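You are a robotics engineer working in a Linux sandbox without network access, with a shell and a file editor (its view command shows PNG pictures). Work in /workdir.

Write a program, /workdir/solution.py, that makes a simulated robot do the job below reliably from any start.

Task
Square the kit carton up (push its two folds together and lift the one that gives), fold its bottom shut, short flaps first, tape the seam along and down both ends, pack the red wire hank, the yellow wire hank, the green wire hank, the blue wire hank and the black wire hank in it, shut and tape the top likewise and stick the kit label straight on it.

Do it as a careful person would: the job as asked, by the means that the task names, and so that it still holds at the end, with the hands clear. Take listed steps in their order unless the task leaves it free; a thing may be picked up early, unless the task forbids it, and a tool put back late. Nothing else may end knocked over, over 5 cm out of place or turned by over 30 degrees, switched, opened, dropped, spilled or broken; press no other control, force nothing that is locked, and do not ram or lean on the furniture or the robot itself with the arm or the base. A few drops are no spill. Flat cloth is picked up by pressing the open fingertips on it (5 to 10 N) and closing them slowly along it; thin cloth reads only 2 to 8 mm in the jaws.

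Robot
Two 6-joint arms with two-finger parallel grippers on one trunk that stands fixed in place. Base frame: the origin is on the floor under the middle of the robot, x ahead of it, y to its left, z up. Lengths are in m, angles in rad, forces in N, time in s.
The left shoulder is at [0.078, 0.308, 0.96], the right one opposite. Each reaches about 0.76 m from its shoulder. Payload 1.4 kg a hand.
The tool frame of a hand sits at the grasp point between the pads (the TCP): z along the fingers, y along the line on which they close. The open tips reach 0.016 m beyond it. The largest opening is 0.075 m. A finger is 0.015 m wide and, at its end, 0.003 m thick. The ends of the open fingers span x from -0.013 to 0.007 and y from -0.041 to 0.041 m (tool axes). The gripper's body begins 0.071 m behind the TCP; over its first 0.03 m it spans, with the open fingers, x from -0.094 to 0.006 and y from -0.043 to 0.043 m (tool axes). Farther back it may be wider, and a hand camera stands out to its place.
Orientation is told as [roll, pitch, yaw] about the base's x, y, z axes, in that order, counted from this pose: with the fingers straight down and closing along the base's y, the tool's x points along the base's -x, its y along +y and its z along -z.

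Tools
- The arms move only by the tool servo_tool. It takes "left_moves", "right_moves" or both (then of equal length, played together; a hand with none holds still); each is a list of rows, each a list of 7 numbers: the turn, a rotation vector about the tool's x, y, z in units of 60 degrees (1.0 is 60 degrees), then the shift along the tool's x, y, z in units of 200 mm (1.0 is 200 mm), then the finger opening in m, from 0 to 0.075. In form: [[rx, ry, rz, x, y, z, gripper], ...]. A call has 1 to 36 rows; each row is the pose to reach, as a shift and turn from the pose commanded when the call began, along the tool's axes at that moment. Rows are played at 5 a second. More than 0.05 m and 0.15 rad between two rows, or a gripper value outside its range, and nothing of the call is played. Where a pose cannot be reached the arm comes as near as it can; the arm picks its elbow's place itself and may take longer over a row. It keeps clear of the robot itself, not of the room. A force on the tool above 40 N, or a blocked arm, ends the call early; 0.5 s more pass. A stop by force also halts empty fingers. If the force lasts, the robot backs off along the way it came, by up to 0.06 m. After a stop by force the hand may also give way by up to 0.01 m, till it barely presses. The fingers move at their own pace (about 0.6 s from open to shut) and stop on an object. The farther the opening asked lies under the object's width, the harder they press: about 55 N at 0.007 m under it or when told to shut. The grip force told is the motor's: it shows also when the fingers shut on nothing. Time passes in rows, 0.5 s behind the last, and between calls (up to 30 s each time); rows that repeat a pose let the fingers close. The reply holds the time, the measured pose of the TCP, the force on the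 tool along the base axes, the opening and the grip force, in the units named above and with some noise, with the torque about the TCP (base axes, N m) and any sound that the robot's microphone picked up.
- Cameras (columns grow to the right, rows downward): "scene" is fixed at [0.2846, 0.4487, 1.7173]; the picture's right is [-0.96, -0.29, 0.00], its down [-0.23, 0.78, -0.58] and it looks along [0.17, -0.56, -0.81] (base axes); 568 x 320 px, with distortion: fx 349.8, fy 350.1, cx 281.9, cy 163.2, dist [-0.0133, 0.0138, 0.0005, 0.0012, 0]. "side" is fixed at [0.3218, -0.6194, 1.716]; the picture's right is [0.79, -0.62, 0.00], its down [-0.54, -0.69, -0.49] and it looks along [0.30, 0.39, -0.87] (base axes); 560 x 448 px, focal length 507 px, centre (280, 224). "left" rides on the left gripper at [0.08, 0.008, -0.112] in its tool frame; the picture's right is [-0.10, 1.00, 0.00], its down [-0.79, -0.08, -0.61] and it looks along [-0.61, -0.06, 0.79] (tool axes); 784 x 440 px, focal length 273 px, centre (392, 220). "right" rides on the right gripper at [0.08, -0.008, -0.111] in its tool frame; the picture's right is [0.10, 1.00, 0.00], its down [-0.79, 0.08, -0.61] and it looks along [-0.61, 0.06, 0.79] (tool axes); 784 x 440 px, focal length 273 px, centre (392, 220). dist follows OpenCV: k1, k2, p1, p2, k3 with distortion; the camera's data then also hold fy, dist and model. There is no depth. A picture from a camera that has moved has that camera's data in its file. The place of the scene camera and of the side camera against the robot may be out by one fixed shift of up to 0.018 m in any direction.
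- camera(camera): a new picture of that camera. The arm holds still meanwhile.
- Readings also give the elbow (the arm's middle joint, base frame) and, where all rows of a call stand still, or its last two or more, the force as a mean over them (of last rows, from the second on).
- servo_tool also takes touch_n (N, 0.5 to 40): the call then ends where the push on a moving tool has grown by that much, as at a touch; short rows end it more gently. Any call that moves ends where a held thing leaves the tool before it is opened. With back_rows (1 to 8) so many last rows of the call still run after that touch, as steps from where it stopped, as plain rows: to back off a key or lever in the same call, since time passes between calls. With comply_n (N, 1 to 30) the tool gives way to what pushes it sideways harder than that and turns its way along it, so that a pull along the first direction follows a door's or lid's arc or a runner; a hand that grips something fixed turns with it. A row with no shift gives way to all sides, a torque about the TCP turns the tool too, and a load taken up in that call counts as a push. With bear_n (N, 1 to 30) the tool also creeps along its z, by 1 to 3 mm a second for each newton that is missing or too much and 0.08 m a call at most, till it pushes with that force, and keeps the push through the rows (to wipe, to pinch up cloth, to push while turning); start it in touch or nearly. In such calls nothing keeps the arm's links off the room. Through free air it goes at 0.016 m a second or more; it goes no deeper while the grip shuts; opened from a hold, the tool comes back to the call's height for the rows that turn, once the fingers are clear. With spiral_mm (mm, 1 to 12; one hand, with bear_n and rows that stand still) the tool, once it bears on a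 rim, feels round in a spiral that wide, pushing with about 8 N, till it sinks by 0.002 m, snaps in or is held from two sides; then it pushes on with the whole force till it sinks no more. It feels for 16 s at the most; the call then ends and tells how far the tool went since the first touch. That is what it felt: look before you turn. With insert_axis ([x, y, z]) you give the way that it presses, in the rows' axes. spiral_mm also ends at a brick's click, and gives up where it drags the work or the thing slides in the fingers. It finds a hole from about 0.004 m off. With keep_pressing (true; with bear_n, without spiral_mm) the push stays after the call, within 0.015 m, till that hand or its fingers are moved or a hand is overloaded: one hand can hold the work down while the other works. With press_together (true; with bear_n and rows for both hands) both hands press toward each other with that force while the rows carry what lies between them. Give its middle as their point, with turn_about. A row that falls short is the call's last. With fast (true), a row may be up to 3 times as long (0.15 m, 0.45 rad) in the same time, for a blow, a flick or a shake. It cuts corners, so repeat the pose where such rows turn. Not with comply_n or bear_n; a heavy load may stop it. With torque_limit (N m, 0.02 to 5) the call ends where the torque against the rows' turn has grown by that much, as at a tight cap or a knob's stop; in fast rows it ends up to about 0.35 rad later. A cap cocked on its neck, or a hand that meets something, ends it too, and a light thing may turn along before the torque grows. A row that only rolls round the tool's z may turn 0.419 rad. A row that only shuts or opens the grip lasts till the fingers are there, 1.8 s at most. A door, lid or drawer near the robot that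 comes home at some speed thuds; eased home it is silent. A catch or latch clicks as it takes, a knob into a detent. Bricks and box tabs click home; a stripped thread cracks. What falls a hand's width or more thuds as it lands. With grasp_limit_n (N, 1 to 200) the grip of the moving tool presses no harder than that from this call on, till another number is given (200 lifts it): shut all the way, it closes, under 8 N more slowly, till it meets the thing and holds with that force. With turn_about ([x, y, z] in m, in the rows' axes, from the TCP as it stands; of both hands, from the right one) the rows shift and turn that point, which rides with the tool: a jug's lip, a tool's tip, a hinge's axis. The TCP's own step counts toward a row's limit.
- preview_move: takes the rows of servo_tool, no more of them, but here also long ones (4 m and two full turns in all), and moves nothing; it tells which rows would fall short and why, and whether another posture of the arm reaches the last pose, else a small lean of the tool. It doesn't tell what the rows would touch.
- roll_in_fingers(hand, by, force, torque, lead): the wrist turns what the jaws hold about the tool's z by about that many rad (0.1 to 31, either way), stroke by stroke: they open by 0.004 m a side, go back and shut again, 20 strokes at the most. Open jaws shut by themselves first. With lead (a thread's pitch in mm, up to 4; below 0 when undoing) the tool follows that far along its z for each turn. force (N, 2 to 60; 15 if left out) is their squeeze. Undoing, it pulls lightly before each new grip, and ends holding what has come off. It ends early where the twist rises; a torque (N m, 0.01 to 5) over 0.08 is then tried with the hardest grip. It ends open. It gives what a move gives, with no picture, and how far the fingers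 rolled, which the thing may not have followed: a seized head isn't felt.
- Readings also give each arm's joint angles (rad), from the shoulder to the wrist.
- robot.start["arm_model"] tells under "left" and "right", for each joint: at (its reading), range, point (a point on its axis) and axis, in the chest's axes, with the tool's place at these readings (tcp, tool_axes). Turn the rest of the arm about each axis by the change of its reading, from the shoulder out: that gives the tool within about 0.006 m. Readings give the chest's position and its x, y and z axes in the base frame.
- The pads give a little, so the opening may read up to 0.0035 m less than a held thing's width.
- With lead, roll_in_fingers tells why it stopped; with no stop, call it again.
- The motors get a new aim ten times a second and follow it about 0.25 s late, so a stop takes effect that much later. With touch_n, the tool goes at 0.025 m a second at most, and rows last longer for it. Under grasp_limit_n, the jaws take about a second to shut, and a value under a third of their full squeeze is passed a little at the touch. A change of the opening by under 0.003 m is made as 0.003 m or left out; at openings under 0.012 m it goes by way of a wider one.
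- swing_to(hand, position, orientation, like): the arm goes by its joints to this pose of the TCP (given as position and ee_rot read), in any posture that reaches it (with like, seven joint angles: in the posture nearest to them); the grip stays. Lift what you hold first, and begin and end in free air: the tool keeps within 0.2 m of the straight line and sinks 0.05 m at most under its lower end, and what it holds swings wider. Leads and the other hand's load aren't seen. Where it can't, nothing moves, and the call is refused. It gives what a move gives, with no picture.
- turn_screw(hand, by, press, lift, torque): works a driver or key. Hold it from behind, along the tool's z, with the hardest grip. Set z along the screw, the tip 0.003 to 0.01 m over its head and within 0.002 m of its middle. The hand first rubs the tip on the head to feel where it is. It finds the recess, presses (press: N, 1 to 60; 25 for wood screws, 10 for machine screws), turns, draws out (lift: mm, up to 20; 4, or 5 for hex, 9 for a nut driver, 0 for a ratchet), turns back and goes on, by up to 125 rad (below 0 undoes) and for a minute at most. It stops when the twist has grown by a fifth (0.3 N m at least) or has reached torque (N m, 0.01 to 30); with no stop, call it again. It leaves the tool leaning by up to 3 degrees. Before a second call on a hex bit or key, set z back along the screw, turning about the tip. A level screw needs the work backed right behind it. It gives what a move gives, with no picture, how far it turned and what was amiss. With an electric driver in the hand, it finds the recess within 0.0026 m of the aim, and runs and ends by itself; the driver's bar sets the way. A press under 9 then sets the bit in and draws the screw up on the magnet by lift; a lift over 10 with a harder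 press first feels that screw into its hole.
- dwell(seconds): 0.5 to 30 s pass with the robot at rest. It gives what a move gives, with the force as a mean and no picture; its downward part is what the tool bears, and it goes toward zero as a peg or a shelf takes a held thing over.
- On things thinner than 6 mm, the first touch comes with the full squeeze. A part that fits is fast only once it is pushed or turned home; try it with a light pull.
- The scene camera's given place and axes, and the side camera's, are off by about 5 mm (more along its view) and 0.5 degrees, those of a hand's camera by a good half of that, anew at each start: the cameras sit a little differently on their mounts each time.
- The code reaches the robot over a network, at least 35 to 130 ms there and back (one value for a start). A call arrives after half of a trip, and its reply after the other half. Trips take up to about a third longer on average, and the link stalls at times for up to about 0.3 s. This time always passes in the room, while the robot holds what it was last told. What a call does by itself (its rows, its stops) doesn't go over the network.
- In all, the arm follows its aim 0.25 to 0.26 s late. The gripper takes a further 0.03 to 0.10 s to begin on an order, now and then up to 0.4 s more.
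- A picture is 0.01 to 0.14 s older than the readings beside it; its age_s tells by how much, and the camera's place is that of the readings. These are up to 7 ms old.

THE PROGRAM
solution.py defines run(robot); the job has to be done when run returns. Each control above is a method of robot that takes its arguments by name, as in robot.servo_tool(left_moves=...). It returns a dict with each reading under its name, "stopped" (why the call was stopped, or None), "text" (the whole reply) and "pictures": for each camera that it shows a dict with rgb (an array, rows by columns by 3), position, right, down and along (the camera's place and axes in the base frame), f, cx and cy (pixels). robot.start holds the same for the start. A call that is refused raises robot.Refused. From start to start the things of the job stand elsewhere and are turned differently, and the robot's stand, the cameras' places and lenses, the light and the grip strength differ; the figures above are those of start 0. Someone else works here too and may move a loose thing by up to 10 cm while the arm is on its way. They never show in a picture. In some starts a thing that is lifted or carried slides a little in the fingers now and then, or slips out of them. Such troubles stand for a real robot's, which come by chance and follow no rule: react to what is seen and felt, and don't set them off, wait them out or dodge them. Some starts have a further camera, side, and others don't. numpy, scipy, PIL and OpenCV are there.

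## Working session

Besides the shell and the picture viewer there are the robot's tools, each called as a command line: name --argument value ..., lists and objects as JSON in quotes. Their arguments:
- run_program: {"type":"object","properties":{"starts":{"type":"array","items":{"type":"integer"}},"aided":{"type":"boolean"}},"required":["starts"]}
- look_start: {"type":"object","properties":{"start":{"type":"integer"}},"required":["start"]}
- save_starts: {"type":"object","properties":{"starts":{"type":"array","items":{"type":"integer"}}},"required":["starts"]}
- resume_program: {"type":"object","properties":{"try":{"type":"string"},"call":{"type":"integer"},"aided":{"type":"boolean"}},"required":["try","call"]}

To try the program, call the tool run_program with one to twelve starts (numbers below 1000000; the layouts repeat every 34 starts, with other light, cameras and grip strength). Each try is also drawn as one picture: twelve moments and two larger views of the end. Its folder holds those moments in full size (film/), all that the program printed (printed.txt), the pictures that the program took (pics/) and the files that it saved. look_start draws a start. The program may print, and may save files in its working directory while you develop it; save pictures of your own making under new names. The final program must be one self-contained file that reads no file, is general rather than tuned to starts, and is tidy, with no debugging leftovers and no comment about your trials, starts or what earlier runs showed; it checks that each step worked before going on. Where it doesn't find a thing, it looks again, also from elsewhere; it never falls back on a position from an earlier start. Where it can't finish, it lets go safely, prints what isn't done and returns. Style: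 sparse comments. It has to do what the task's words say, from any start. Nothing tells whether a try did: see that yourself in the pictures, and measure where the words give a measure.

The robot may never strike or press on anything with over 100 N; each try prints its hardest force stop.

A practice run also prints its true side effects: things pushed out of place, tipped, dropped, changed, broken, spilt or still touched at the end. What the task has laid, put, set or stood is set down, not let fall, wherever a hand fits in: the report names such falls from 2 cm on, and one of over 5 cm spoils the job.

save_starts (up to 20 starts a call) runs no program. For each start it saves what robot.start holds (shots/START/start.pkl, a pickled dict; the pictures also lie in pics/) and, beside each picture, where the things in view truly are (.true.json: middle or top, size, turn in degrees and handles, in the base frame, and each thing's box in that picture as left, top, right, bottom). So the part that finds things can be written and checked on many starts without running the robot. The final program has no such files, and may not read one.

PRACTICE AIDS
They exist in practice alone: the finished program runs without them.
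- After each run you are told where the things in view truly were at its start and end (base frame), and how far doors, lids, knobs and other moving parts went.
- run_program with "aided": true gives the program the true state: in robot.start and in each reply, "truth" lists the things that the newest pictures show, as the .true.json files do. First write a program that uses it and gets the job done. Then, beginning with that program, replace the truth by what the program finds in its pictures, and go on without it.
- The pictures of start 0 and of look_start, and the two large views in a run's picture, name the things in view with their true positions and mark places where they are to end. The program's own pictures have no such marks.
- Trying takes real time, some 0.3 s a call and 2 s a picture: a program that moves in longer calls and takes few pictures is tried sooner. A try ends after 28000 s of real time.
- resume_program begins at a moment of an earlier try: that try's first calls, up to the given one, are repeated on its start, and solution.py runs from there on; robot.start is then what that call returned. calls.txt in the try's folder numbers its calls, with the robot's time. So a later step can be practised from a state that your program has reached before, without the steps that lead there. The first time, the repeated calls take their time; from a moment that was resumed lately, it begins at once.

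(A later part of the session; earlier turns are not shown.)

```bash
cd /workdir; cat runs/112_start135/printed.txt | tail -20; tail -60 runs/112_start135/calls.txt | cut -c1-220; ls runs/112_start135/pics | tail -30; cat dev/p1.py
```

```text
Done: find the things
Done: square the carton up
Done: fold its bottom shut
Done: tape its bottom
Stopped, as the blue hank is not to be seen. Not done: pack the hanks, fold its top shut, tape its top, stick the label on, leave the tape gun in its place
294 448.5 s camera
295 450.4 s servo_tool
296 454.4 s servo_tool
297 455.8 s servo_tool
298 458.6 s servo_tool
299 460.0 s servo_tool
300 460.0 s camera
301 465.2 s servo_tool
302 467.2 s servo_tool
303 468.3 s servo_tool
304 469.3 s servo_tool
305 469.4 s camera
306 471.3 s servo_tool
307 473.3 s servo_tool
308 474.3 s servo_tool
309 475.3 s servo_tool
310 475.3 s camera
311 476.8 s servo_tool
312 477.7 s servo_tool
313 478.7 s servo_tool
314 480.3 s servo_tool
315 484.1 s servo_tool
316 485.5 s servo_tool
317 485.5 s camera
318 489.6 s servo_tool
319 489.6 s camera
320 489.7 s camera
321 489.8 s camera
322 489.9 s camera
323 491.8 s servo_tool
324 495.8 s servo_tool
325 497.0 s servo_tool
326 500.0 s servo_tool
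327 501.3 s servo_tool
328 501.4 s camera
329 501.5 s camera
330 501.6 s camera
331 501.7 s camera
332 501.8 s camera
333 501.9 s camera
334 505.3 s servo_tool
335 505.3 s camera
336 505.4 s camera
337 505.5 s camera
338 505.6 s camera
339 507.7 s servo_tool
340 507.7 s camera
341 507.8 s camera
342 507.9 s camera
343 508.0 s camera
344 510.5 s servo_tool
345 510.5 s camera
346 510.7 s camera
347 510.8 s camera
348 510.9 s camera
349 521.0 s servo_tool
350 521.8 s swing_to
351 523.1 s servo_tool
352 524.7 s servo_tool
353 528.1 s servo_tool
360_right.json
360_right.png
361_scene.json
361_scene.png
362_side.json
362_side.png
364_left.json
364_left.png
365_right.json
365_right.png
366_scene.json
366_scene.png
367_side.json
367_side.png
369_left.json
369_left.png
370_right.json
370_right.png
371_scene.json
371_scene.png
372_side.json
372_side.png
374_left.json
374_left.png
375_right.json
375_right.png
376_scene.json
376_scene.png
377_side.json
377_side.png
import sys,cv2,numpy as np
run=sys.argv[1]; ims=[]
for a in sys.argv[2:]:
    r=run
    if ':' in a: r,a=a.split(':')
    im=cv2.imread(f'/workdir/runs/{r}/pics/{a}.png'); im=cv2.resize(im,(600,338)); cv2.putText(im,a,(3,14),0,.5,(0,255,255),1); ims.append(im)
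while len(ims)%3: ims.append(np.zeros_like(ims[0]))
cv2.imwrite('/workdir/out/a.png',np.vstack([np.hstack(ims[i:i+3]) for i in range(0,len(ims),3)]))
```

```bash
cd /workdir; wc -l src/*.py solution.py; grep -n "def \|^class " src/job.py
```

```text
  1157 src/job.py
   163 src/kin.py
   193 src/motion.py
   634 src/see.py
  2141 solution.py
  4288 total
16:def tip(p, R, g=None, push=None, finger=0):
21:def tip_of(hand, finger=0):
25:def hand_points(g):
34:def room(p, R, g, blocks):
39:def facing(toward, lean):
44:def on_handle(lean=40):
49:def flat_at(middle, angle):
53:def at_wall(hand, middle, ahead, gap=0.0, squeeze=0.0):
59:def at_folds(flat, g):
67:def sheet(half, angle=0.0, count=11):
73:def short_of(value, wanted):
77:def range_from(hand, p):
81:def seam_at(hand, p, upright):
86:def roller_drift(along):
91:class Job:
92:    def __init__(self, rig):
99:    def home(self, hand):
102:    def make_way(self, hand, p, height=SAFE):
107:    def gaze(self, hand, p, distance=0.27):
115:    def fly(self, goals, height=SAFE):
119:    def over(self, hand, p, R, g, height):
122:    def overlook(self, p, distance):
125:    def locate(self, *shapes, turns=(0,)):
136:    def confirm(self, goals, height=SAFE, tol=0.02):
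147:    def survey(self):
160:    def best_place(self, wish, outline, limits=lambda p: 0):
167:    def plan(self):
184:    def work_area(self):
192:    def hank_grip(self, hand, p, blocks):
204:    def find_hank(self, colour, hand):
217:    def drag(self, hand, p, force, blocks, height):
232:    def held_by_tips(self, hand, colour):
240:    def take_hank(self, colour, height):
284:    def parking_place(self, hand, colour, area):
293:    def park(self, hand, colour, area, height):
317:    def clear_hanks(self):
329:    def flat_in_place(self):
333:    def slide_flat(self):
346:        def touch(hand, k, up=0.0):
362:    def land(self, goals):
370:    def square_up(self):
383:    def squeeze_open(self, g):
391:        def span():
401:        def anchor(force):
404:        def lift(angle, force):
422:    def break_creases(self, u, hinge, fold, stop):
427:        def cap(angle, back=0.044, up=0.0, lean=30, push=None):
442:    def stand_up(self):
454:            def pitch(angle):
476:    def hinge_height(self):
479:    def finger_on_flap(self, hand, c, across, half, angle, force=0.0, out=0.0, up=0.0):
490:    def way_round(self, start, end):
502:    def shove_box(self, place, seam):
517:    def carry_box(self, place, seam, exactly=False):
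521:        def on_flap(middle, along, up=0.0, g=None):
525:        def as_found(*args):
550:    def fold_pair(self, long, most, place, seam):
554:        def across():
557:        def on(hand, *args, **more):
589:    def spread_long(self):
594:        def inside(hand, out, up, force=0.0):
603:    def fold_short(self):
624:    def lid(self):
629:    def bar(self, across, up=0.0, force=0.0, along=-0.06, lean=62):
635:    def hold_down(self, ahead=0.0):
638:    def fold_long(self):
656:    def let_go_of_lid(self):
660:    def find_flaps(self, pair, angles):
669:    def gun_pose(self, gun, up=0.0):
672:    def carry_gun(self, goal):
681:    def has_gun(self):
684:    def lift_gun(self):
727:    def take_gun(self):
741:    def put_gun_back(self):
756:    def roller_pose(self, along, up, tilt, down=0, ahead=0, aside=0.0):
764:    def roller(self):
770:    def roll(self, *poses, **options):
778:    def tape_far_half(self, push):
798:    def tape_near_half(self, push):
823:    def tail_tint(self, view, end):
831:    def seam_taped(self):
843:    def ends_taped(self):
857:    def seal(self):
887:    def tip_over(self):
891:        def through(*steps, **options):
912:    def set_upright(self):
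921:            def pitch(angle):
941:    def put_in(self, along, across, height):
968:    def shows_in_box(self, colour):
976:    def pack(self):
995:    def label_pose(self, hold, up, slope, g=0.0):
1003:    def label_grip(self):
1018:    def make_room(self):
1031:    def see_label(self):
1037:    def take_label(self):
1062:    def lay_label(self):
1075:    def label_on_lid(self):
1083:    def rub_label(self, label):
1086:        def on(along, across, up=0.0, force=0.0):
1092:    def stick_label(self):
1111:    def return_gun(self):
1121:    def finish(self):
1124:    def let_go(self):
1146:def run(robot):
```

```bash
cd /workdir; sed -n 1,330p src/job.py
```

```text
from contextlib import suppress
from itertools import product
from see import *

TIP = vec(-0.003, 0, 0.016)
SAFE, THINNEST = 0.96, 0.012
GENTLE, FULL = 14, 200
ROLLER, GRIP = vec(0.105, -0.062, 0.028), vec(-0.095, -0.026, 0.026)
SLOTS = (-0.027, 0.038, 0.035), (-0.027, -0.038, 0.035), (0.03, 0.038, 0.035), (0.03, -0.038, 0.035), (0, 0.02, 0.052)
SURVEY = {'left': [(-0.5, 0.5, 1.1, 1.3, 0.1, -0.7), (0, 0.4, 1.6, 1.3, 0.7, 0.3), (-0.8, -0.2, 2.1, 0.5, -0.3, 0.8),
                   (-0.3, 0.6, 1.2, 1.2, 0.4, 1.5), (-0.8, 0.1, 1.8, 1.2, -0.4, 1.7)],
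          'right': [(0.3, 0.6, 1.2, 1.3, -0.1, 0.2), (0.4, 0.1, 1.9, 1.1, 0.2, 1), (-0.4, -0.1, 2, 1.4, -0.8, 1.9),
                    (0.2, 0.5, 1.6, 1.2, -0.9, -0.1), (0.5, 0, 1.9, 0.4, 0.4, -1.1)]}


def tip(p, R, g=None, push=None, finger=0):
    """Waypoint with the fingertips' middle at p, or the tip of the finger on that side of the tool's y."""
    return p - R @ (TIP + finger * (g or 0) / 2 * Y), R, g, push


def tip_of(hand, finger=0):
    return hand.pos + hand.rot @ (TIP + finger * hand.opening / 2 * Y)


def hand_points(g):
    """Points on the fingers, the gripper's body and the camera, in tool axes."""
    fingers = [(x, side * (g / 2 + 0.003 + 0.028 * k), 0.016 - 0.08 * k) for k in np.linspace(0, 1, 7) for side in (-1, 1)
               for x in np.linspace(0.006, -0.012 - 0.07 * k, 3)]
    body = [(x, y, z) for x in (-0.094, -0.044, 0.006) for y in (-0.043, 0, 0.043) for z in (-0.071, -0.1, -0.19)]
    camera = [(x, y, z) for x, z in ((0.035, -0.115), (0.065, -0.113), (0.097, -0.099), (0.112, -0.118)) for y in (-0.025, 0.025)]
    return np.array(fingers + body + camera)


def room(p, R, g, blocks):
    """How far the hand keeps from these blocks."""
    return clearance(p + hand_points(g) @ R.T, blocks).min()


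def facing(toward, lean):
    """The hand leaning that way, its fingers closing across it."""
    return tool_axes(leaning(toward, lean), x=-toward)


def on_handle(lean=40):
    """The hand's axes in those of the tape gun."""
    return tool_axes(leaning(X, lean), y=Y)


def flat_at(middle, angle):
    return Carton('lying', middle, angle, walls=2, give=(0.5, 0.1, 0.1))


def at_wall(hand, middle, ahead, gap=0.0, squeeze=0.0):
    """Waypoint with the fingertips at the box's long wall on the hand's side."""
    inward = -hand.sign * cross(Z, ahead)
    return tip(middle - (WIDE / 2 + 0.004 + gap) * inward, tool_axes(leaning(inward, 44) + 0.35 * ahead, x=-ahead), 0, squeeze * inward)


def at_folds(flat, g):
    """The left fingertips behind the low fold and the right ones, open by g, behind the raised one."""
    c, u, v = flat.origin, *flat.axes.T[:2]
    stop = tool_axes(leaning(u, 23) + 0.2 * v, y=-u) @ turn(Z, -0.1)
    ram = tool_axes(leaning(-u, 25) + 0.2 * v, y=-u) @ turn(Z, 0.1)
    return (c - 0.186 * u, stop, 0), (c + (0.186 + g / 2) * u + 0.003 * Z, ram, g)


def sheet(half, angle=0.0, count=11):
    """Points all over a level rectangle."""
    steps = np.linspace(-1, 1, count)
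    return np.array([(a * half[0], b * half[1], 0) for a in steps for b in steps]) @ turn(Z, -angle)


def short_of(value, wanted):
    return np.maximum(wanted - value, 0)


def range_from(hand, p):
    return np.linalg.norm((p - hand.arm.base)[..., :2], axis=-1)


def seam_at(hand, p, upright):
    """The seam's direction along which that hand can work the gun at p."""
    return turn(Z, -rad(15 if upright else 24)) @ hand.arm.outward(p)


def roller_drift(along):
    """How far the gun's weight carries the roller aside from where the arm reads it."""
    return 0.03 * (0.05 - along)


class Job:
    def __init__(self, rig):
        self.rig, self.eyes = rig, Eyes(rig)
        self.left, self.right = self.hands = rig.hands
        self.opening_place = self.bench = self.berth = self.spot = None
        self.gun_rest = self.gun_hand = self.to_roller = self.hold = None
        self.gun_astray, self.trim = False, 0

    def home(self, hand):
        return vec(0.3, 0.3 * hand.sign, 1.0), DOWN, None

    def make_way(self, hand, p, height=SAFE):
        """Take the hand well aside of p, where the other one is to work."""
        aside = vec(0.29, hand.sign * max(0.3, hand.sign * p[1] + 0.32), 1.0)
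        self.fly({hand: (aside, facing(hand.arm.outward(aside), 0), None)}, height)

    def gaze(self, hand, p, distance=0.27):
        """Waypoint from which the hand's camera has p in plain view."""
        for lean in (35, 25, 15, 5, -5, -15):
            R = facing(hand.arm.outward(p), lean)
            if room(p - distance * R[:, 2], R, 0, TRUNK) > 0.025:
                break
        return p - distance * R[:, 2], R, 0

    def fly(self, goals, height=SAFE):
        """Rise to that height, then go to the goals."""
        self.rig.travel({h: [(at_height(h.p, max(h.p[2], height)), None, None), goal] for h, goal in goals.items()})

    def over(self, hand, p, R, g, height):
        self.fly({hand: (at_height(p, height), R, g)}, height)

    def overlook(self, p, distance):
        self.fly({h: self.gaze(h, at_height(p, TABLE + 0.08) + 0.07 * h.sign * Y, distance) for h in self.hands})

    def locate(self, *shapes, turns=(0,)):
        """Fit the carton in the first of these shapes. If that fails, seek it from farther off and return False."""
        shapes = shapes or [self.eyes.carton]
        if self.eyes.see_carton(shapes[0], turns):
            return True
        for p, distance in ((shapes[0].origin, 0.3), (self.bench, 0.34)):
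            self.overlook(p, distance)
            if self.eyes.find_carton(shapes):
                return False
        raise Failed('the carton is not to be seen as it should be')

    def confirm(self, goals, height=SAFE, tol=0.02):
        """Go to the goals and look: True if the carton is where it was thought to be."""
        before = self.eyes.carton
        self.fly(goals, height)
        at_once = self.locate()
        if before.gap(self.eyes.carton) > tol:
            return False
        if not at_once:
            self.fly(goals, height)
        return True

    def survey(self):
        rig, eyes = self.rig, self.eyes
        shots = [(name, picture, 0) for name, picture in rig.robot.start['pictures'].items()]
        for aside in (0, 0.15, -0.15):
            for k in range(5):
                rig.travel({h: [(*h.arm.tcp(SURVEY[h.side][k] + aside * np.eye(6)[0]), 0)] for h in self.hands}, hold=2)
                shots += [eyes.shoot(side) for side in SIDES]
            rig.travel({h: [self.home(h)] for h in self.hands})
            if eyes.survey(shots + [eyes.shoot(name) for name in eyes.fixed]):
                return
            shots = []
        raise Failed('carton, tape gun and label are not all to be seen')

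    def best_place(self, wish, outline, limits=lambda p: 0):
        """The place p near wish where outline(p) keeps clear of gun, feeder and leaflet, and the limits are least passed."""
        places = GRID[::2, ::2][near(wish, 0.18)[::2, ::2]] + TABLE * Z
        outlines = np.array([outline(p) for p in places])
        lacks = sum(short_of(clearance(outlines, [thing]).min(1), 0.015) for thing in self.eyes.fixtures()) + limits(places)
        return places[np.argmin(np.linalg.norm((places - wish)[:, :2], axis=1) + 8 * lacks)]

    def plan(self):
        """Choose where to open the carton, to stand it up (bench), to fill it (berth) and to tape it (spot)."""
        front, L, R = max(self.eyes.front, 0.23), self.left, self.right
        hands = np.vstack([p + (hand_points(g) - TIP) @ rot.T for p, rot, g in at_folds(flat_at(0 * X, -np.pi / 2), 0.011)]) - TABLE * Z
        flat = np.vstack([sheet((0.115, 0.17)), hands[hands[:, 2] < 0.1], sheet((0.115, 0.03)) + 0.22 * Y + 0.06 * Z])
        self.opening_place = self.best_place(vec(0.45, -0.23, 0), lambda p: p + flat,
                                             lambda p: short_of(p[:, 0], front + 0.09) + short_of(p[:, 1], -0.28))
        box = np.array([r * az(a * np.pi / 16) for a in range(32) for r in (0.05, 0.125)])
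        self.bench = self.best_place(vec(0.4, -0.13, 0), lambda p: p + box, lambda p: short_of(p[:, 0], front + 0.1))
        self.berth = self.best_place(vec(0.41, -0.1, 0), lambda p: p + box,
                                     lambda p: short_of(p[:, 0], front + 0.1) + short_of(0.55, range_from(L, p)) / 4)
        taped = np.vstack([sheet((0.11, 0.08)), sheet((0.04, 0.03)) + 0.135 * X])
        self.spot = self.best_place(vec(0.46, -0.14, 0), lambda p: p + taped @ turn(Z, -heading(seam_at(R, p, True))), lambda p: (
            short_of(p[:, 0], front + 0.1) + short_of(p[:, 0], 0.45) / 3 + short_of(-0.07, p[:, 1])
            + 0.8 * np.abs(range_from(R, p) - 0.442) + 2 * short_of(clearance(p + 0.135 * X, self.eyes.board), 0)))
        print('plan', self.opening_place, self.bench, self.berth, self.spot)

    def work_area(self):
        flat = self.eyes.carton
        turning = wrap(-np.pi / 2 - flat.state[2])
        swept = [block(flat.origin + k * (self.opening_place - flat.origin), SAFE, az(flat.state[2] + k * turning), (0.175, 0.12))
                 for k in np.linspace(0, 1, 6)]
        return swept + [block(self.opening_place + 0.02 * Y, SAFE, X, (0.125, 0.19))] + [
            block(p, SAFE, radius=0.125) for p in (self.bench, self.berth, self.spot)]

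    def hank_grip(self, hand, p, blocks):
        """The hand's pose across a hank at p that keeps clearest of the blocks; None if there is none."""
        options = []
        for lean, angle in product((-24, -12, 0, 12, 24, 36, 44), rad(np.arange(-105, 106, 15))):
            toward = turn(Z, angle) @ hand.arm.outward(p)
            at, R = tip(at_height(p, TABLE + 0.005 + 0.00006 * abs(lean)) + 0.00018 * lean * toward, facing(toward, lean))[:2]
            if min(hand.arm.ik(at + up * Z, R)[1] for up in (0, 0.08)) > 0.04:
                free = min(room(at, R, OPEN, blocks), room(at, R, 0.035, blocks), 2 * room(at, R, OPEN, TRUNK) - 0.02, 0.021)
                if free > -0.004:
                    options.append((free - 0.003 * abs(angle) - 0.0002 * abs(lean) - 0.003 * (lean < 0 or lean > 30), at, R))
        return max(options, key=lambda o: o[0])[1:] if options else None

    def find_hank(self, colour, hand):
        """Look for it from where the hand is; then from elsewhere, which gives False."""
        eyes = self.eyes
        if eyes.see_hank(colour, [hand.side]):
            return True
        for left, right in (((0.45, 0.25), (0.5, -0.1)), ((0.6, 0.1), (0.6, -0.25)), ((0.35, 0.05), (0.4, -0.35))):
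            if eyes.see_hank(colour, eyes.fix):
                return False
            self.fly({h: self.gaze(h, at_height(p, TABLE), 0.32) for h, p in zip(self.hands, (left, right))})
        if eyes.see_hank(colour, eyes.fix):
            return False
        raise Failed(f'the {colour} hank is not to be seen')

    def drag(self, hand, p, force, blocks, height):
        """Drag the thing whose top is at p nearer under a fingertip, and look at it there."""
        options = []
        for angle, roll in product(rad([0, -20, 20, -40, 40]), (1, -1)):
            out = turn(Z, angle) @ hand.arm.outward(p)
            pose = tip(p + 0.01 * out, tool_axes(leaning(out, 54), x=roll * hand.sign * cross(Z, out)))[:2]
            lacks = short_of(room(*pose, 0, blocks), 0.01) + short_of(hand.arm.ik(*pose)[1], 0.03)
            options.append((lacks + 0.003 * abs(angle) + 0.002 * (roll < 0), out, pose[1]))
        _, out, R = min(options, key=lambda o: o[0])
        self.over(hand, *tip(p - 0.06 * out, R, 0)[:3], height)
        self.land({hand: (p + 0.01 * out, R, 0)})
        self.rig.move({hand: [tip(p - back * out - 0.006 * Z, R, 0, -force * (Z + slip * out)) for back, slip in ((-0.006, 0), (0.08, 0.2))]}, step=0.01)
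        self.rig.go(hand, hand.p + 0.06 * Z)
        self.fly({hand: self.gaze(hand, p - 0.05 * out, 0.22)}, height)

    def held_by_tips(self, hand, colour):
        """True if a hank that was taken at a slant hangs too far out of the fingers."""
        if hand.R[2, 2] < -np.cos(rad(20)):
            return False
        view = self.eyes.look(hand.side)[0]
        outside = np.linspace((0.026, -0.012, 0.01), (0.026, 0.012, 0.01), 9)
        return view.shows(colour, hand.pos + outside @ hand.rot.T).mean() > 0.3

    def take_hank(self, colour, height):
        """Grip it, with the left hand if that reaches it; gives the hand."""
        rig, eyes, (L, R) = self.rig, self.eyes, self.hands
        end = []
        for attempt in range(10):
            seen = eyes.hanks[colour]
            hand, other = (L, R) if range_from(L, seen) < max(0.62, range_from(R, seen)) else (R, L)
            if other.p[2] < height or (other.p - seen)[1] * other.sign < 0.25:
                self.make_way(other, seen, height)
            grip = self.hank_grip(hand, seen, eyes.blocks(colour) + end)
            if not grip:
                self.drag(hand, at_height(seen, TABLE + 0.024), 2, eyes.blocks(colour), height)
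                self.find_hank(colour, hand)
                continue
            p, rot = grip
            lookout = p + 0.07 * Z - 0.045 * rot[:, 2] * LEVEL
            self.over(hand, lookout, rot, OPEN, height)
            rig.go(hand, lookout)
            rig.settle(hand)
            sure = self.find_hank(colour, hand) or attempt > 2 and norm(hand.p - lookout) < 0.01
            if not sure or norm(eyes.hanks[colour] - seen) > 0.02:
                continue
            print('hank moved', eyes.hanks[colour] - seen)
            p = p + (eyes.hanks[colour] - seen) * LEVEL
            if not end:
                end = eyes.views[hand.side].wire_end(colour, eyes.hanks[colour])
                print('end', end, room(p, rot, OPEN, end))
                if room(p, rot, OPEN, end) < 0.016:
                    continue
            rig.go(hand, p + 0.03 * Z, step=0.02)
            rig.settle(hand)
            rig.go(hand, p, step=0.012)
            rig.go(hand, g=0, hold=6, grasp_limit_n=GENTLE)
            if THINNEST < hand.opening < 0.03 or hand.opening > 0.042:
                rig.go(hand, p + 0.04 * Z)
                if hand.opening > THINNEST and (attempt > 2 or not self.held_by_tips(hand, colour)):
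                    return hand
                rig.go(hand, p + 0.008 * Z)
            rig.go(hand, g=OPEN, hold=2)
            rig.go(hand, p + 0.07 * Z, grasp_limit_n=FULL)
            self.find_hank(colour, hand)
            end = []
        raise Failed(f'the {colour} hank cannot be gripped')

    def parking_place(self, hand, colour, area):
        eyes, L = self.eyes, self.left
        places = GRID[::2, ::2].reshape(-1, 3) + HANK_Z * Z
        x, y = places.T[:2]
        lacks = (short_of(clearance(places, area), 0.04) + short_of(x, max(eyes.front + 0.04, 0.29)) + short_of(eyes.side - 0.04, y)
                 + short_of(0.6, range_from(hand, places)) + short_of(0.6, range_from(L, places)) + short_of(range_from(L, places), 0.25))
        crowding = short_of(clearance(places, eyes.blocks(colour)), 0.065) + 0.3 * short_of(np.linalg.norm(places - self.berth, axis=1), 0.22)
        return places[np.argmin(30 * lacks + 10 * crowding + np.linalg.norm(places - eyes.hanks[colour], axis=1) + 2 * short_of(0.45, range_from(L, places)))]

    def park(self, hand, colour, area, height):
        """Set the held hank down outside the area, near the left hand, or else where it was. True if it is parked."""
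        rig, eyes = self.rig, self.eyes
        wanted = self.parking_place(hand, colour, area)
        for place in (wanted, eyes.hanks[colour]):
            grip = self.hank_grip(hand, place, eyes.blocks(colour))
            if not grip:
                continue
            if hand is self.right:
                self.make_way(self.left, place, height)
            p, R = grip
            self.over(hand, p, R, None, height)
            rig.go(hand, p + 0.03 * Z)
            rig.settle(hand)
            rig.go(hand, p + 0.002 * Z, step=0.012)
            if hand.pos[2] < p[2] + 0.02:
                rig.go(hand, g=OPEN, hold=2)
                rig.go(hand, p + 0.07 * Z, grasp_limit_n=FULL)
                eyes.hanks[colour] = place
                self.find_hank(colour, hand)
                print('parked', colour, place, eyes.hanks[colour])
                return norm(eyes.hanks[colour] - wanted) < 0.03
        raise Failed(f'the {colour} hank cannot be set down')

    def clear_hanks(self):
        """Lay the hanks that are in the carton's way, or far off, where the left hand has them near."""
        hanks, area = self.eyes.hanks, self.work_area()
        for colour in set(COLOURS) - set(hanks):
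            self.find_hank(colour, self.left)
        for colour in sorted(COLOURS, key=lambda c: -hanks[c][1]):
            for _ in range(4):
                if clearance(hanks[colour], area) > 0.03 and range_from(self.left, hanks[colour]) < 0.62:
                    break
                if self.park(self.take_hank(colour, 0.87), colour, area, 0.87):
                    break

    def flat_in_place(self):
        flat = self.eyes.carton
```

```bash
cd /workdir; sed -n 935,995p src/job.py; sed -n 1105,1157p src/job.py; cat src/motion.py; ls runs/112_start135/pics/*.png | xargs -n1 basename | tail -60 | tr '\n' ' '
```

```text
            rig.go(R, top, step=0.01)
            rig.go(R, g=0.04, hold=3)
            rig.go(R, top + 0.08 * Z)
            self.locate(Carton('upright', self.berth, heading(out), sealed=True, give=(2, 6, 6)), box)
        raise Failed('the box cannot be stood on its bottom')

    def put_in(self, along, across, height):
        """Lower the held hank into the box, the hand's camera astride a long flap. False if it was lost on the way."""
        rig, L, box = self.rig, self.left, self.eyes.carton
        side = np.sign(across) * cross(Z, box.along(box.origin - L.arm.base))
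        self.over(L, box.origin, tool_axes(leaning(box.along(box.origin - L.arm.base), 20), x=side), None, 1.0)
        self.eyes.see_carton(box)
        box = self.eyes.carton
        if L.opening < THINNEST:
            rig.go(L, g=OPEN, grasp_limit_n=FULL)
            return False
        out = box.along(box.origin - L.arm.base)
        side = np.sign(across) * cross(Z, out)
        slot = at_height(box.origin, TABLE + height) + along * out + abs(across) * side
        for lean in range(12 * (along > 0), 36, 2):
            R = tool_axes(leaning(out, lean) + (0.03 if abs(across) > 0.03 else -0.18) * side, x=side)
            if L.arm.ik(*tip(slot, R)[:2])[1] > 0.05:
                break
        entry = np.clip(0.09 * np.tan(rad(lean)) - along, -0.01, 0.025) * out
        way = [tip(at_height(slot, TABLE + z) + k * entry - back * side, R)
               for z, k, back in ((0.19, 1, 0.025), (0.14, 1, 0.022), (0.095, 1, 0.003), (0.06, 1, 0), (height, 0, 0))]
        rig.move({L: way[:1]}, step=0.015)
        rig.move({L: way[1:]}, step=0.012)
        held = L.opening > THINNEST
        rig.go(L, g=min(L.opening + 0.012, OPEN), hold=2)
        rig.move({L: way[3::-1]}, step=0.02, grasp_limit_n=FULL)
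        return held

    def shows_in_box(self, colour):
        L, box = self.left, self.eyes.carton
        self.rig.move({L: [(at_height(L.p, max(L.p[2], SAFE)), None, OPEN), (at_height(box.origin - 0.025 * L.R[:, 0], SAFE), None, None)]})
        floor = box.origin + sheet((0.085, 0.055), box.state[2], 41) + 0.025 * Z
        view = self.eyes.look('left')[0]
        print('in box', colour, [round(100 * view.shows(c, floor).mean()) for c in COLOURS])
        return view.shows(colour, floor).mean() > 0.02

    def pack(self):
        eyes, L, R = self.eyes, self.left, self.right
        for colour, slot in zip(COLOURS, SLOTS):
            for _ in range(5):
                self.carry_box(self.berth, -L.arm.outward(self.berth))
                watch = self.gaze(R, eyes.carton.origin - 0.14 * Y + 0.08 * Z, 0.3)
                if norm(R.p - watch[0]) > 0.03:
                    self.fly({R: watch})
                if self.take_hank(colour, SAFE) is R:
                    self.park(R, colour, [block(p, SAFE, radius=0.125) for p in (eyes.carton.origin, self.spot)], SAFE)
                    continue
                held = self.put_in(*slot)
                if self.shows_in_box(colour) and (held or not eyes.see_hank(colour, eyes.fix)):
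                    break
                self.find_hank(colour, L)
            else:
                raise Failed(f'the {colour} hank cannot be put in')
            del eyes.hanks[colour]

    def label_pose(self, hold, up, slope, g=0.0):
                    print('skew', np.degrees(skew))
                    if skew > rad(10):
                        raise Failed('the label sits askew')
                    return
        raise Failed('the label is not on the box')

    def return_gun(self):
        """Lay the gun back in its place if it slipped from the fingers and lies elsewhere."""
        for _ in range(3):
            if self.gun_astray:
                self.fly({self.right: self.gaze(self.right, self.gun_rest.origin, 0.33)})
                if self.eyes.see_fixture('gun', self.eyes.find_gun) and self.gun_rest.gap(self.eyes.gun) < 0.03:
                    return
                self.lift_gun()
                self.put_gun_back()

    def finish(self):
        self.fly({h: self.home(h) for h in self.hands})

    def let_go(self):
        """Put down what the hands hold and draw them clear."""
        if self.right.weight:
            self.put_gun_back()
        for hand in self.hands:
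            if hand.g == 0 and hand.opening > THINNEST:
                self.rig.go(hand, at_height(hand.p, TABLE + 0.025), step=0.01, touch_n=8)
            self.rig.go(hand, g=max(hand.g, min(hand.opening + 0.02, OPEN)), hold=3)
        self.finish()


STEPS = (('find the things', Job.survey, Job.plan),
         ('square the carton up', Job.clear_hanks, Job.square_up, Job.stand_up),
         ('fold its bottom shut', Job.fold_short, Job.fold_long),
         ('tape its bottom', Job.seal),
         ('pack the hanks', Job.tip_over, Job.set_upright, Job.pack),
         ('fold its top shut', Job.fold_short, Job.fold_long),
         ('tape its top', Job.seal),
         ('stick the label on', Job.stick_label),
         ('leave the tape gun in its place', Job.return_gun, Job.finish))


def run(robot):
    job = Job(Rig(robot))
    for k, (name, *actions) in enumerate(STEPS):
        try:
            for action in actions:
                action(job)
        except (Failed, robot.Refused) as trouble:
            print(f'Stopped, as {trouble}. Not done:', ', '.join(step[0] for step in STEPS[k:]))
            with suppress(Failed, robot.Refused):
                job.let_go()
            return
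        print('Done:', name)
from kin import *

DRY_FRICTION = vec(0.006, -0.004, 0.019, 0.020, 0.0175, 0.017)
LOAD_FRICTION = vec(0, 0.08, 0, 0.09, 0.07, 0)
BIAS = vec(0, -0.001, -0.004, 0, 0, 0)
STIFFNESS = vec(80, 80, 80, 10, 10, 10)
OPEN, LONGEST_LEAD = 0.075, 0.062


class Hand:
    """One arm: its goal (p, R, g), the joint command that makes up for friction and load, and the readings."""

    def __init__(self, side, reply):
        self.side, self.sign = side, SIDES[side]
        self.told, self.arm = Arm(side), Arm(side)
        self.g, self.weight = OPEN, None
        self.read(reply)
        self.resync()
        self.exact = True

    def read(self, reply):
        s = self.side
        self.q = self.told.ik(vec(*reply[s + '_position']), from_rpy(reply[s + '_ee_rot']))[0]
        self.pos, self.rot = self.arm.tcp(self.q)
        self.force = vec(*reply.get(s + '_mean force', reply[s + '_wrist_force']))
        self.opening = reply[s + '_opening']

    def resync(self, command=None):
        """After a stop, the robot's command is the pose at which it stopped."""
        self.p, self.R = self.pos, self.rot
        self.goal, self.command = self.q, self.q if command is None else command
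        self.slack, self.push = np.zeros((2, 6))
        self.exact = False

    def calibrate(self, errors):
        self.arm = Arm(self.side, errors)
        self.p, self.R = self.arm.tcp(self.goal)
        self.pos, self.rot = self.arm.tcp(self.q)

    def friction(self, q):
        """How far each joint stays behind its command."""
        return DRY_FRICTION + LOAD_FRICTION * np.abs(levers(q)) * (1.2 if self.weight else 1)

    def sag(self, q, push=np.zeros(6)):
        """Joint offsets that carry what the hand holds and give a push at the TCP."""
        if self.weight:
            newtons, centre = self.weight
            push = push + np.r_[newtons * Z, cross(self.arm.tcp(q)[1] @ centre, newtons * Z)]
        return self.arm.jacobian(q).T @ push / STIFFNESS + BIAS

    def firmly(self, direction):
        """The hardest push that way at which the arm does not count as blocked."""
        J = self.arm.jacobian(self.goal)[:3]
        return direction * LONGEST_LEAD / norm(J @ (J.T @ direction / STIFFNESS))


def blend(a, b, t):
    return a[0] + (b[0] - a[0]) * t, a[1] @ exp_rot(log_rot(a[1].T @ b[1]) * t), b[2], a[3] + (b[3] - a[3]) * t


def steps_between(a, b, step, swing):
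    return max(norm(b[0] - a[0]) / step, norm(log_rot(a[1].T @ b[1])) / swing)


class Rig:
    def __init__(self, robot):
        self.robot = robot
        self.left, self.right = self.hands = Hand('left', robot.start), Hand('right', robot.start)
        self.heard = ''

    def call(self, name, **args):
        reply = getattr(self.robot, name)(**args)
        if 'left_position' in reply:
            self.left.read(reply)
            self.right.read(reply)
        self.heard += str(reply.get('heard', ''))
        return reply

    def play(self, plans, **options):
        """plans: {hand: [(joint command, opening), ...]}. True if all of it was played."""
        rows = {h: [] for h in plans}
        last = {h: h.command for h in plans}
        for i in range(len(next(iter(plans.values())))):
            aim = {h: np.clip(plan[i][0], Q_LOW + 0.01, Q_HIGH - 0.01) for h, plan in plans.items()}
            n = int(max(steps_between(h.told.tcp(last[h]), h.told.tcp(aim[h]), 0.046, 0.14) for h in plans)) + 1
            for h in plans:
                rows[h] += [(last[h] + (aim[h] - last[h]) * (k + 1) / n, plans[h][i][1]) for k in range(n)]
            last = aim
        total = len(next(iter(rows.values())))
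        size = int(np.ceil(total / np.ceil(total / 36)))
        for first in range(0, total, size):
            moves = {}
            for h in plans:
                p0, R0 = h.told.tcp(h.command)
                poses = [(*h.told.tcp(q), g) for q, g in rows[h][first:first + size]]
                moves[h.side + '_moves'] = [np.r_[log_rot(R0.T @ R) * 3 / np.pi, R0.T @ (p - p0) * 5, g].tolist()
                                            for p, R, g in poses]
            idle = {h: h.q for h in self.hands if h not in plans}
            reply = self.call('servo_tool', **moves, **options)
            for h in plans:
                h.command, h.g = rows[h][first:first + size][-1]
            if reply['stopped']:
                for h in self.hands:
                    h.resync(idle.get(h))
                return False
            if 'out of reach' in reply['text']:
                for h in plans:
                    h.resync()
                    self.swing(h, h.pos, h.rot)
                return False
        return True

    def move(self, paths, step=0.03, swing=0.12, hold=1, **options):
        """paths: {hand: [(p, R, g[, push]), ...]}, played together; None keeps a value."""
        poses = {h: [(h.p, h.R, h.g, h.push)] for h in paths}
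        for i in range(max(map(len, paths.values()))):
            legs = {}
            for h, path in paths.items():
                a = poses[h][-1]
                b = path[i] if i < len(path) else a
                push = np.r_[b[3], np.zeros(6)][:6] if len(b) > 3 and b[3] is not None else np.zeros(6)
                legs[h] = a, (*(old if new is None else new for old, new in zip(a[:3], b)), push)
            n = max(1, int(np.ceil(max(steps_between(a, b, step, swing) for a, b in legs.values()) - 1e-6)))
            for h, (a, b) in legs.items():
                poses[h] += [blend(a, b, (k + 1) / n) for k in range(n)]
        poses = {h: [(p, h.arm.eased(p, R), *rest) for p, R, *rest in v[1:]] for h, v in poses.items()}
        solved = {h: [h.arm.ik(*pose[:2]) for pose in v] for h, v in poses.items()}
        for h, v in solved.items():
            for (_, margin), pose in zip(v, poses[h]):
                if margin < -0.03:
                    raise Failed(f'the {h.side} hand cannot reach {pose[0].round(2)}')
        plans = {h: [] for h in paths}
        for h, v in solved.items():
            for (q, margin), (p, R, g, push) in zip(v, poses[h]):
                friction = h.friction(q)
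                h.slack = np.clip(h.slack + 6 * (q - h.goal), -friction, friction)
                h.goal, h.p, h.R, h.push = q, p, R, push
                plans[h].append((q + h.slack + h.sag(q, push), g))
            plans[h] += plans[h][-1:] * hold
        return self.play(plans, **options)

    def travel(self, paths, **options):
        """Like move, but by the joints from waypoint to waypoint, which keeps them within their ranges."""
        dense = {h: [] for h in paths}
        last = {h: (h.p, h.R) for h in paths}
        for i in range(max(map(len, paths.values()))):
            legs = {}
            for h, path in paths.items():
                p, R, g = path[min(i, len(path) - 1)][:3]
                p, R = last[h][0] if p is None else p, last[h][1] if R is None else R
                legs[h] = h.arm.ik(*last[h])[0], h.arm.ik(p, h.arm.eased(p, R))[0], g
                last[h] = h.arm.tcp(legs[h][1])
            n = int(max(max(steps_between(h.arm.tcp(a), last[h], 0.034, 0.11), np.abs(b - a).max() / 0.2)
                        for h, (a, b, g) in legs.items())) + 1
            for h, (a, b, g) in legs.items():
                dense[h] += [(*h.arm.tcp(a + (b - a) * (k + 1) / n), g) for k in range(n)]
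        done = self.move(dense, step=0.045, swing=0.14, **options)
        for h in paths:
            if not h.exact:
                self.swing(h, h.p, h.R)
        return done

    def go(self, hand, p=None, R=None, g=None, push=None, **options):
        return self.move({hand: [(p, R, g, push)]}, **options)

    def settle(self, *hands, tol=0.003, tries=2):
        """In free air, correct the command till the readings meet the goal."""
        for h in hands:
            if not h.exact:
                self.swing(h, h.p, h.R)
        for _ in range(tries):
            plans = {}
            for h in hands:
                if steps_between((h.pos, h.rot), (h.p, h.R), tol, 8 * tol) > 1:
                    miss, friction = h.goal - h.q, 0.9 * h.friction(h.goal)
                    lag = h.command - h.q - h.sag(h.goal)
                    h.slack = np.where(miss > 0.003, np.maximum(lag, friction),
                                       np.where(miss < -0.003, np.minimum(lag, -friction), h.slack))
                    plans[h] = [(h.goal + h.slack + h.sag(h.goal), h.g)] * 2
            if not plans:
                return
            self.play(plans)

    def swing(self, hand, p, R):
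        q = hand.arm.ik(p, R)[0]
        position, axes = hand.told.tcp(q)
        try:
            reply = self.call('swing_to', hand=hand.side, position=position.tolist(), orientation=to_rpy(axes).tolist())
        except self.robot.Refused:
            return
        hand.resync()
        if not reply['stopped']:
            hand.p, hand.R, hand.goal, hand.command, hand.exact = p, R, q, q, True
233_left.png 234_right.png 235_scene.png 236_side.png 244_left.png 245_right.png 246_scene.png 247_side.png 249_left.png 250_right.png 251_scene.png 252_side.png 260_left.png 261_right.png 262_scene.png 263_side.png 267_left.png 276_left.png 277_right.png 278_scene.png 279_side.png 285_left.png 288_left.png 292_left.png 299_left.png 300_right.png 301_scene.png 302_side.png 308_left.png 312_left.png 319_left.png 320_right.png 321_scene.png 322_side.png 328_left.png 333_left.png 339_left.png 346_left.png 348_left.png 349_right.png 350_scene.png 351_side.png 357_left.png 358_left.png 359_left.png 360_right.png 361_scene.png 362_side.png 364_left.png 365_right.png 366_scene.png 367_side.png 369_left.png 370_right.png 371_scene.png 372_side.png 374_left.png 375_right.png 376_scene.png 377_side.png 
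```

```bash
cd /workdir/dev; python p1.py 112_start135 328_left 333_left 339_left 346_left 348_left 351_side 357_left 358_left 359_left 362_side 361_scene 360_right
```

```text
(no output)
```

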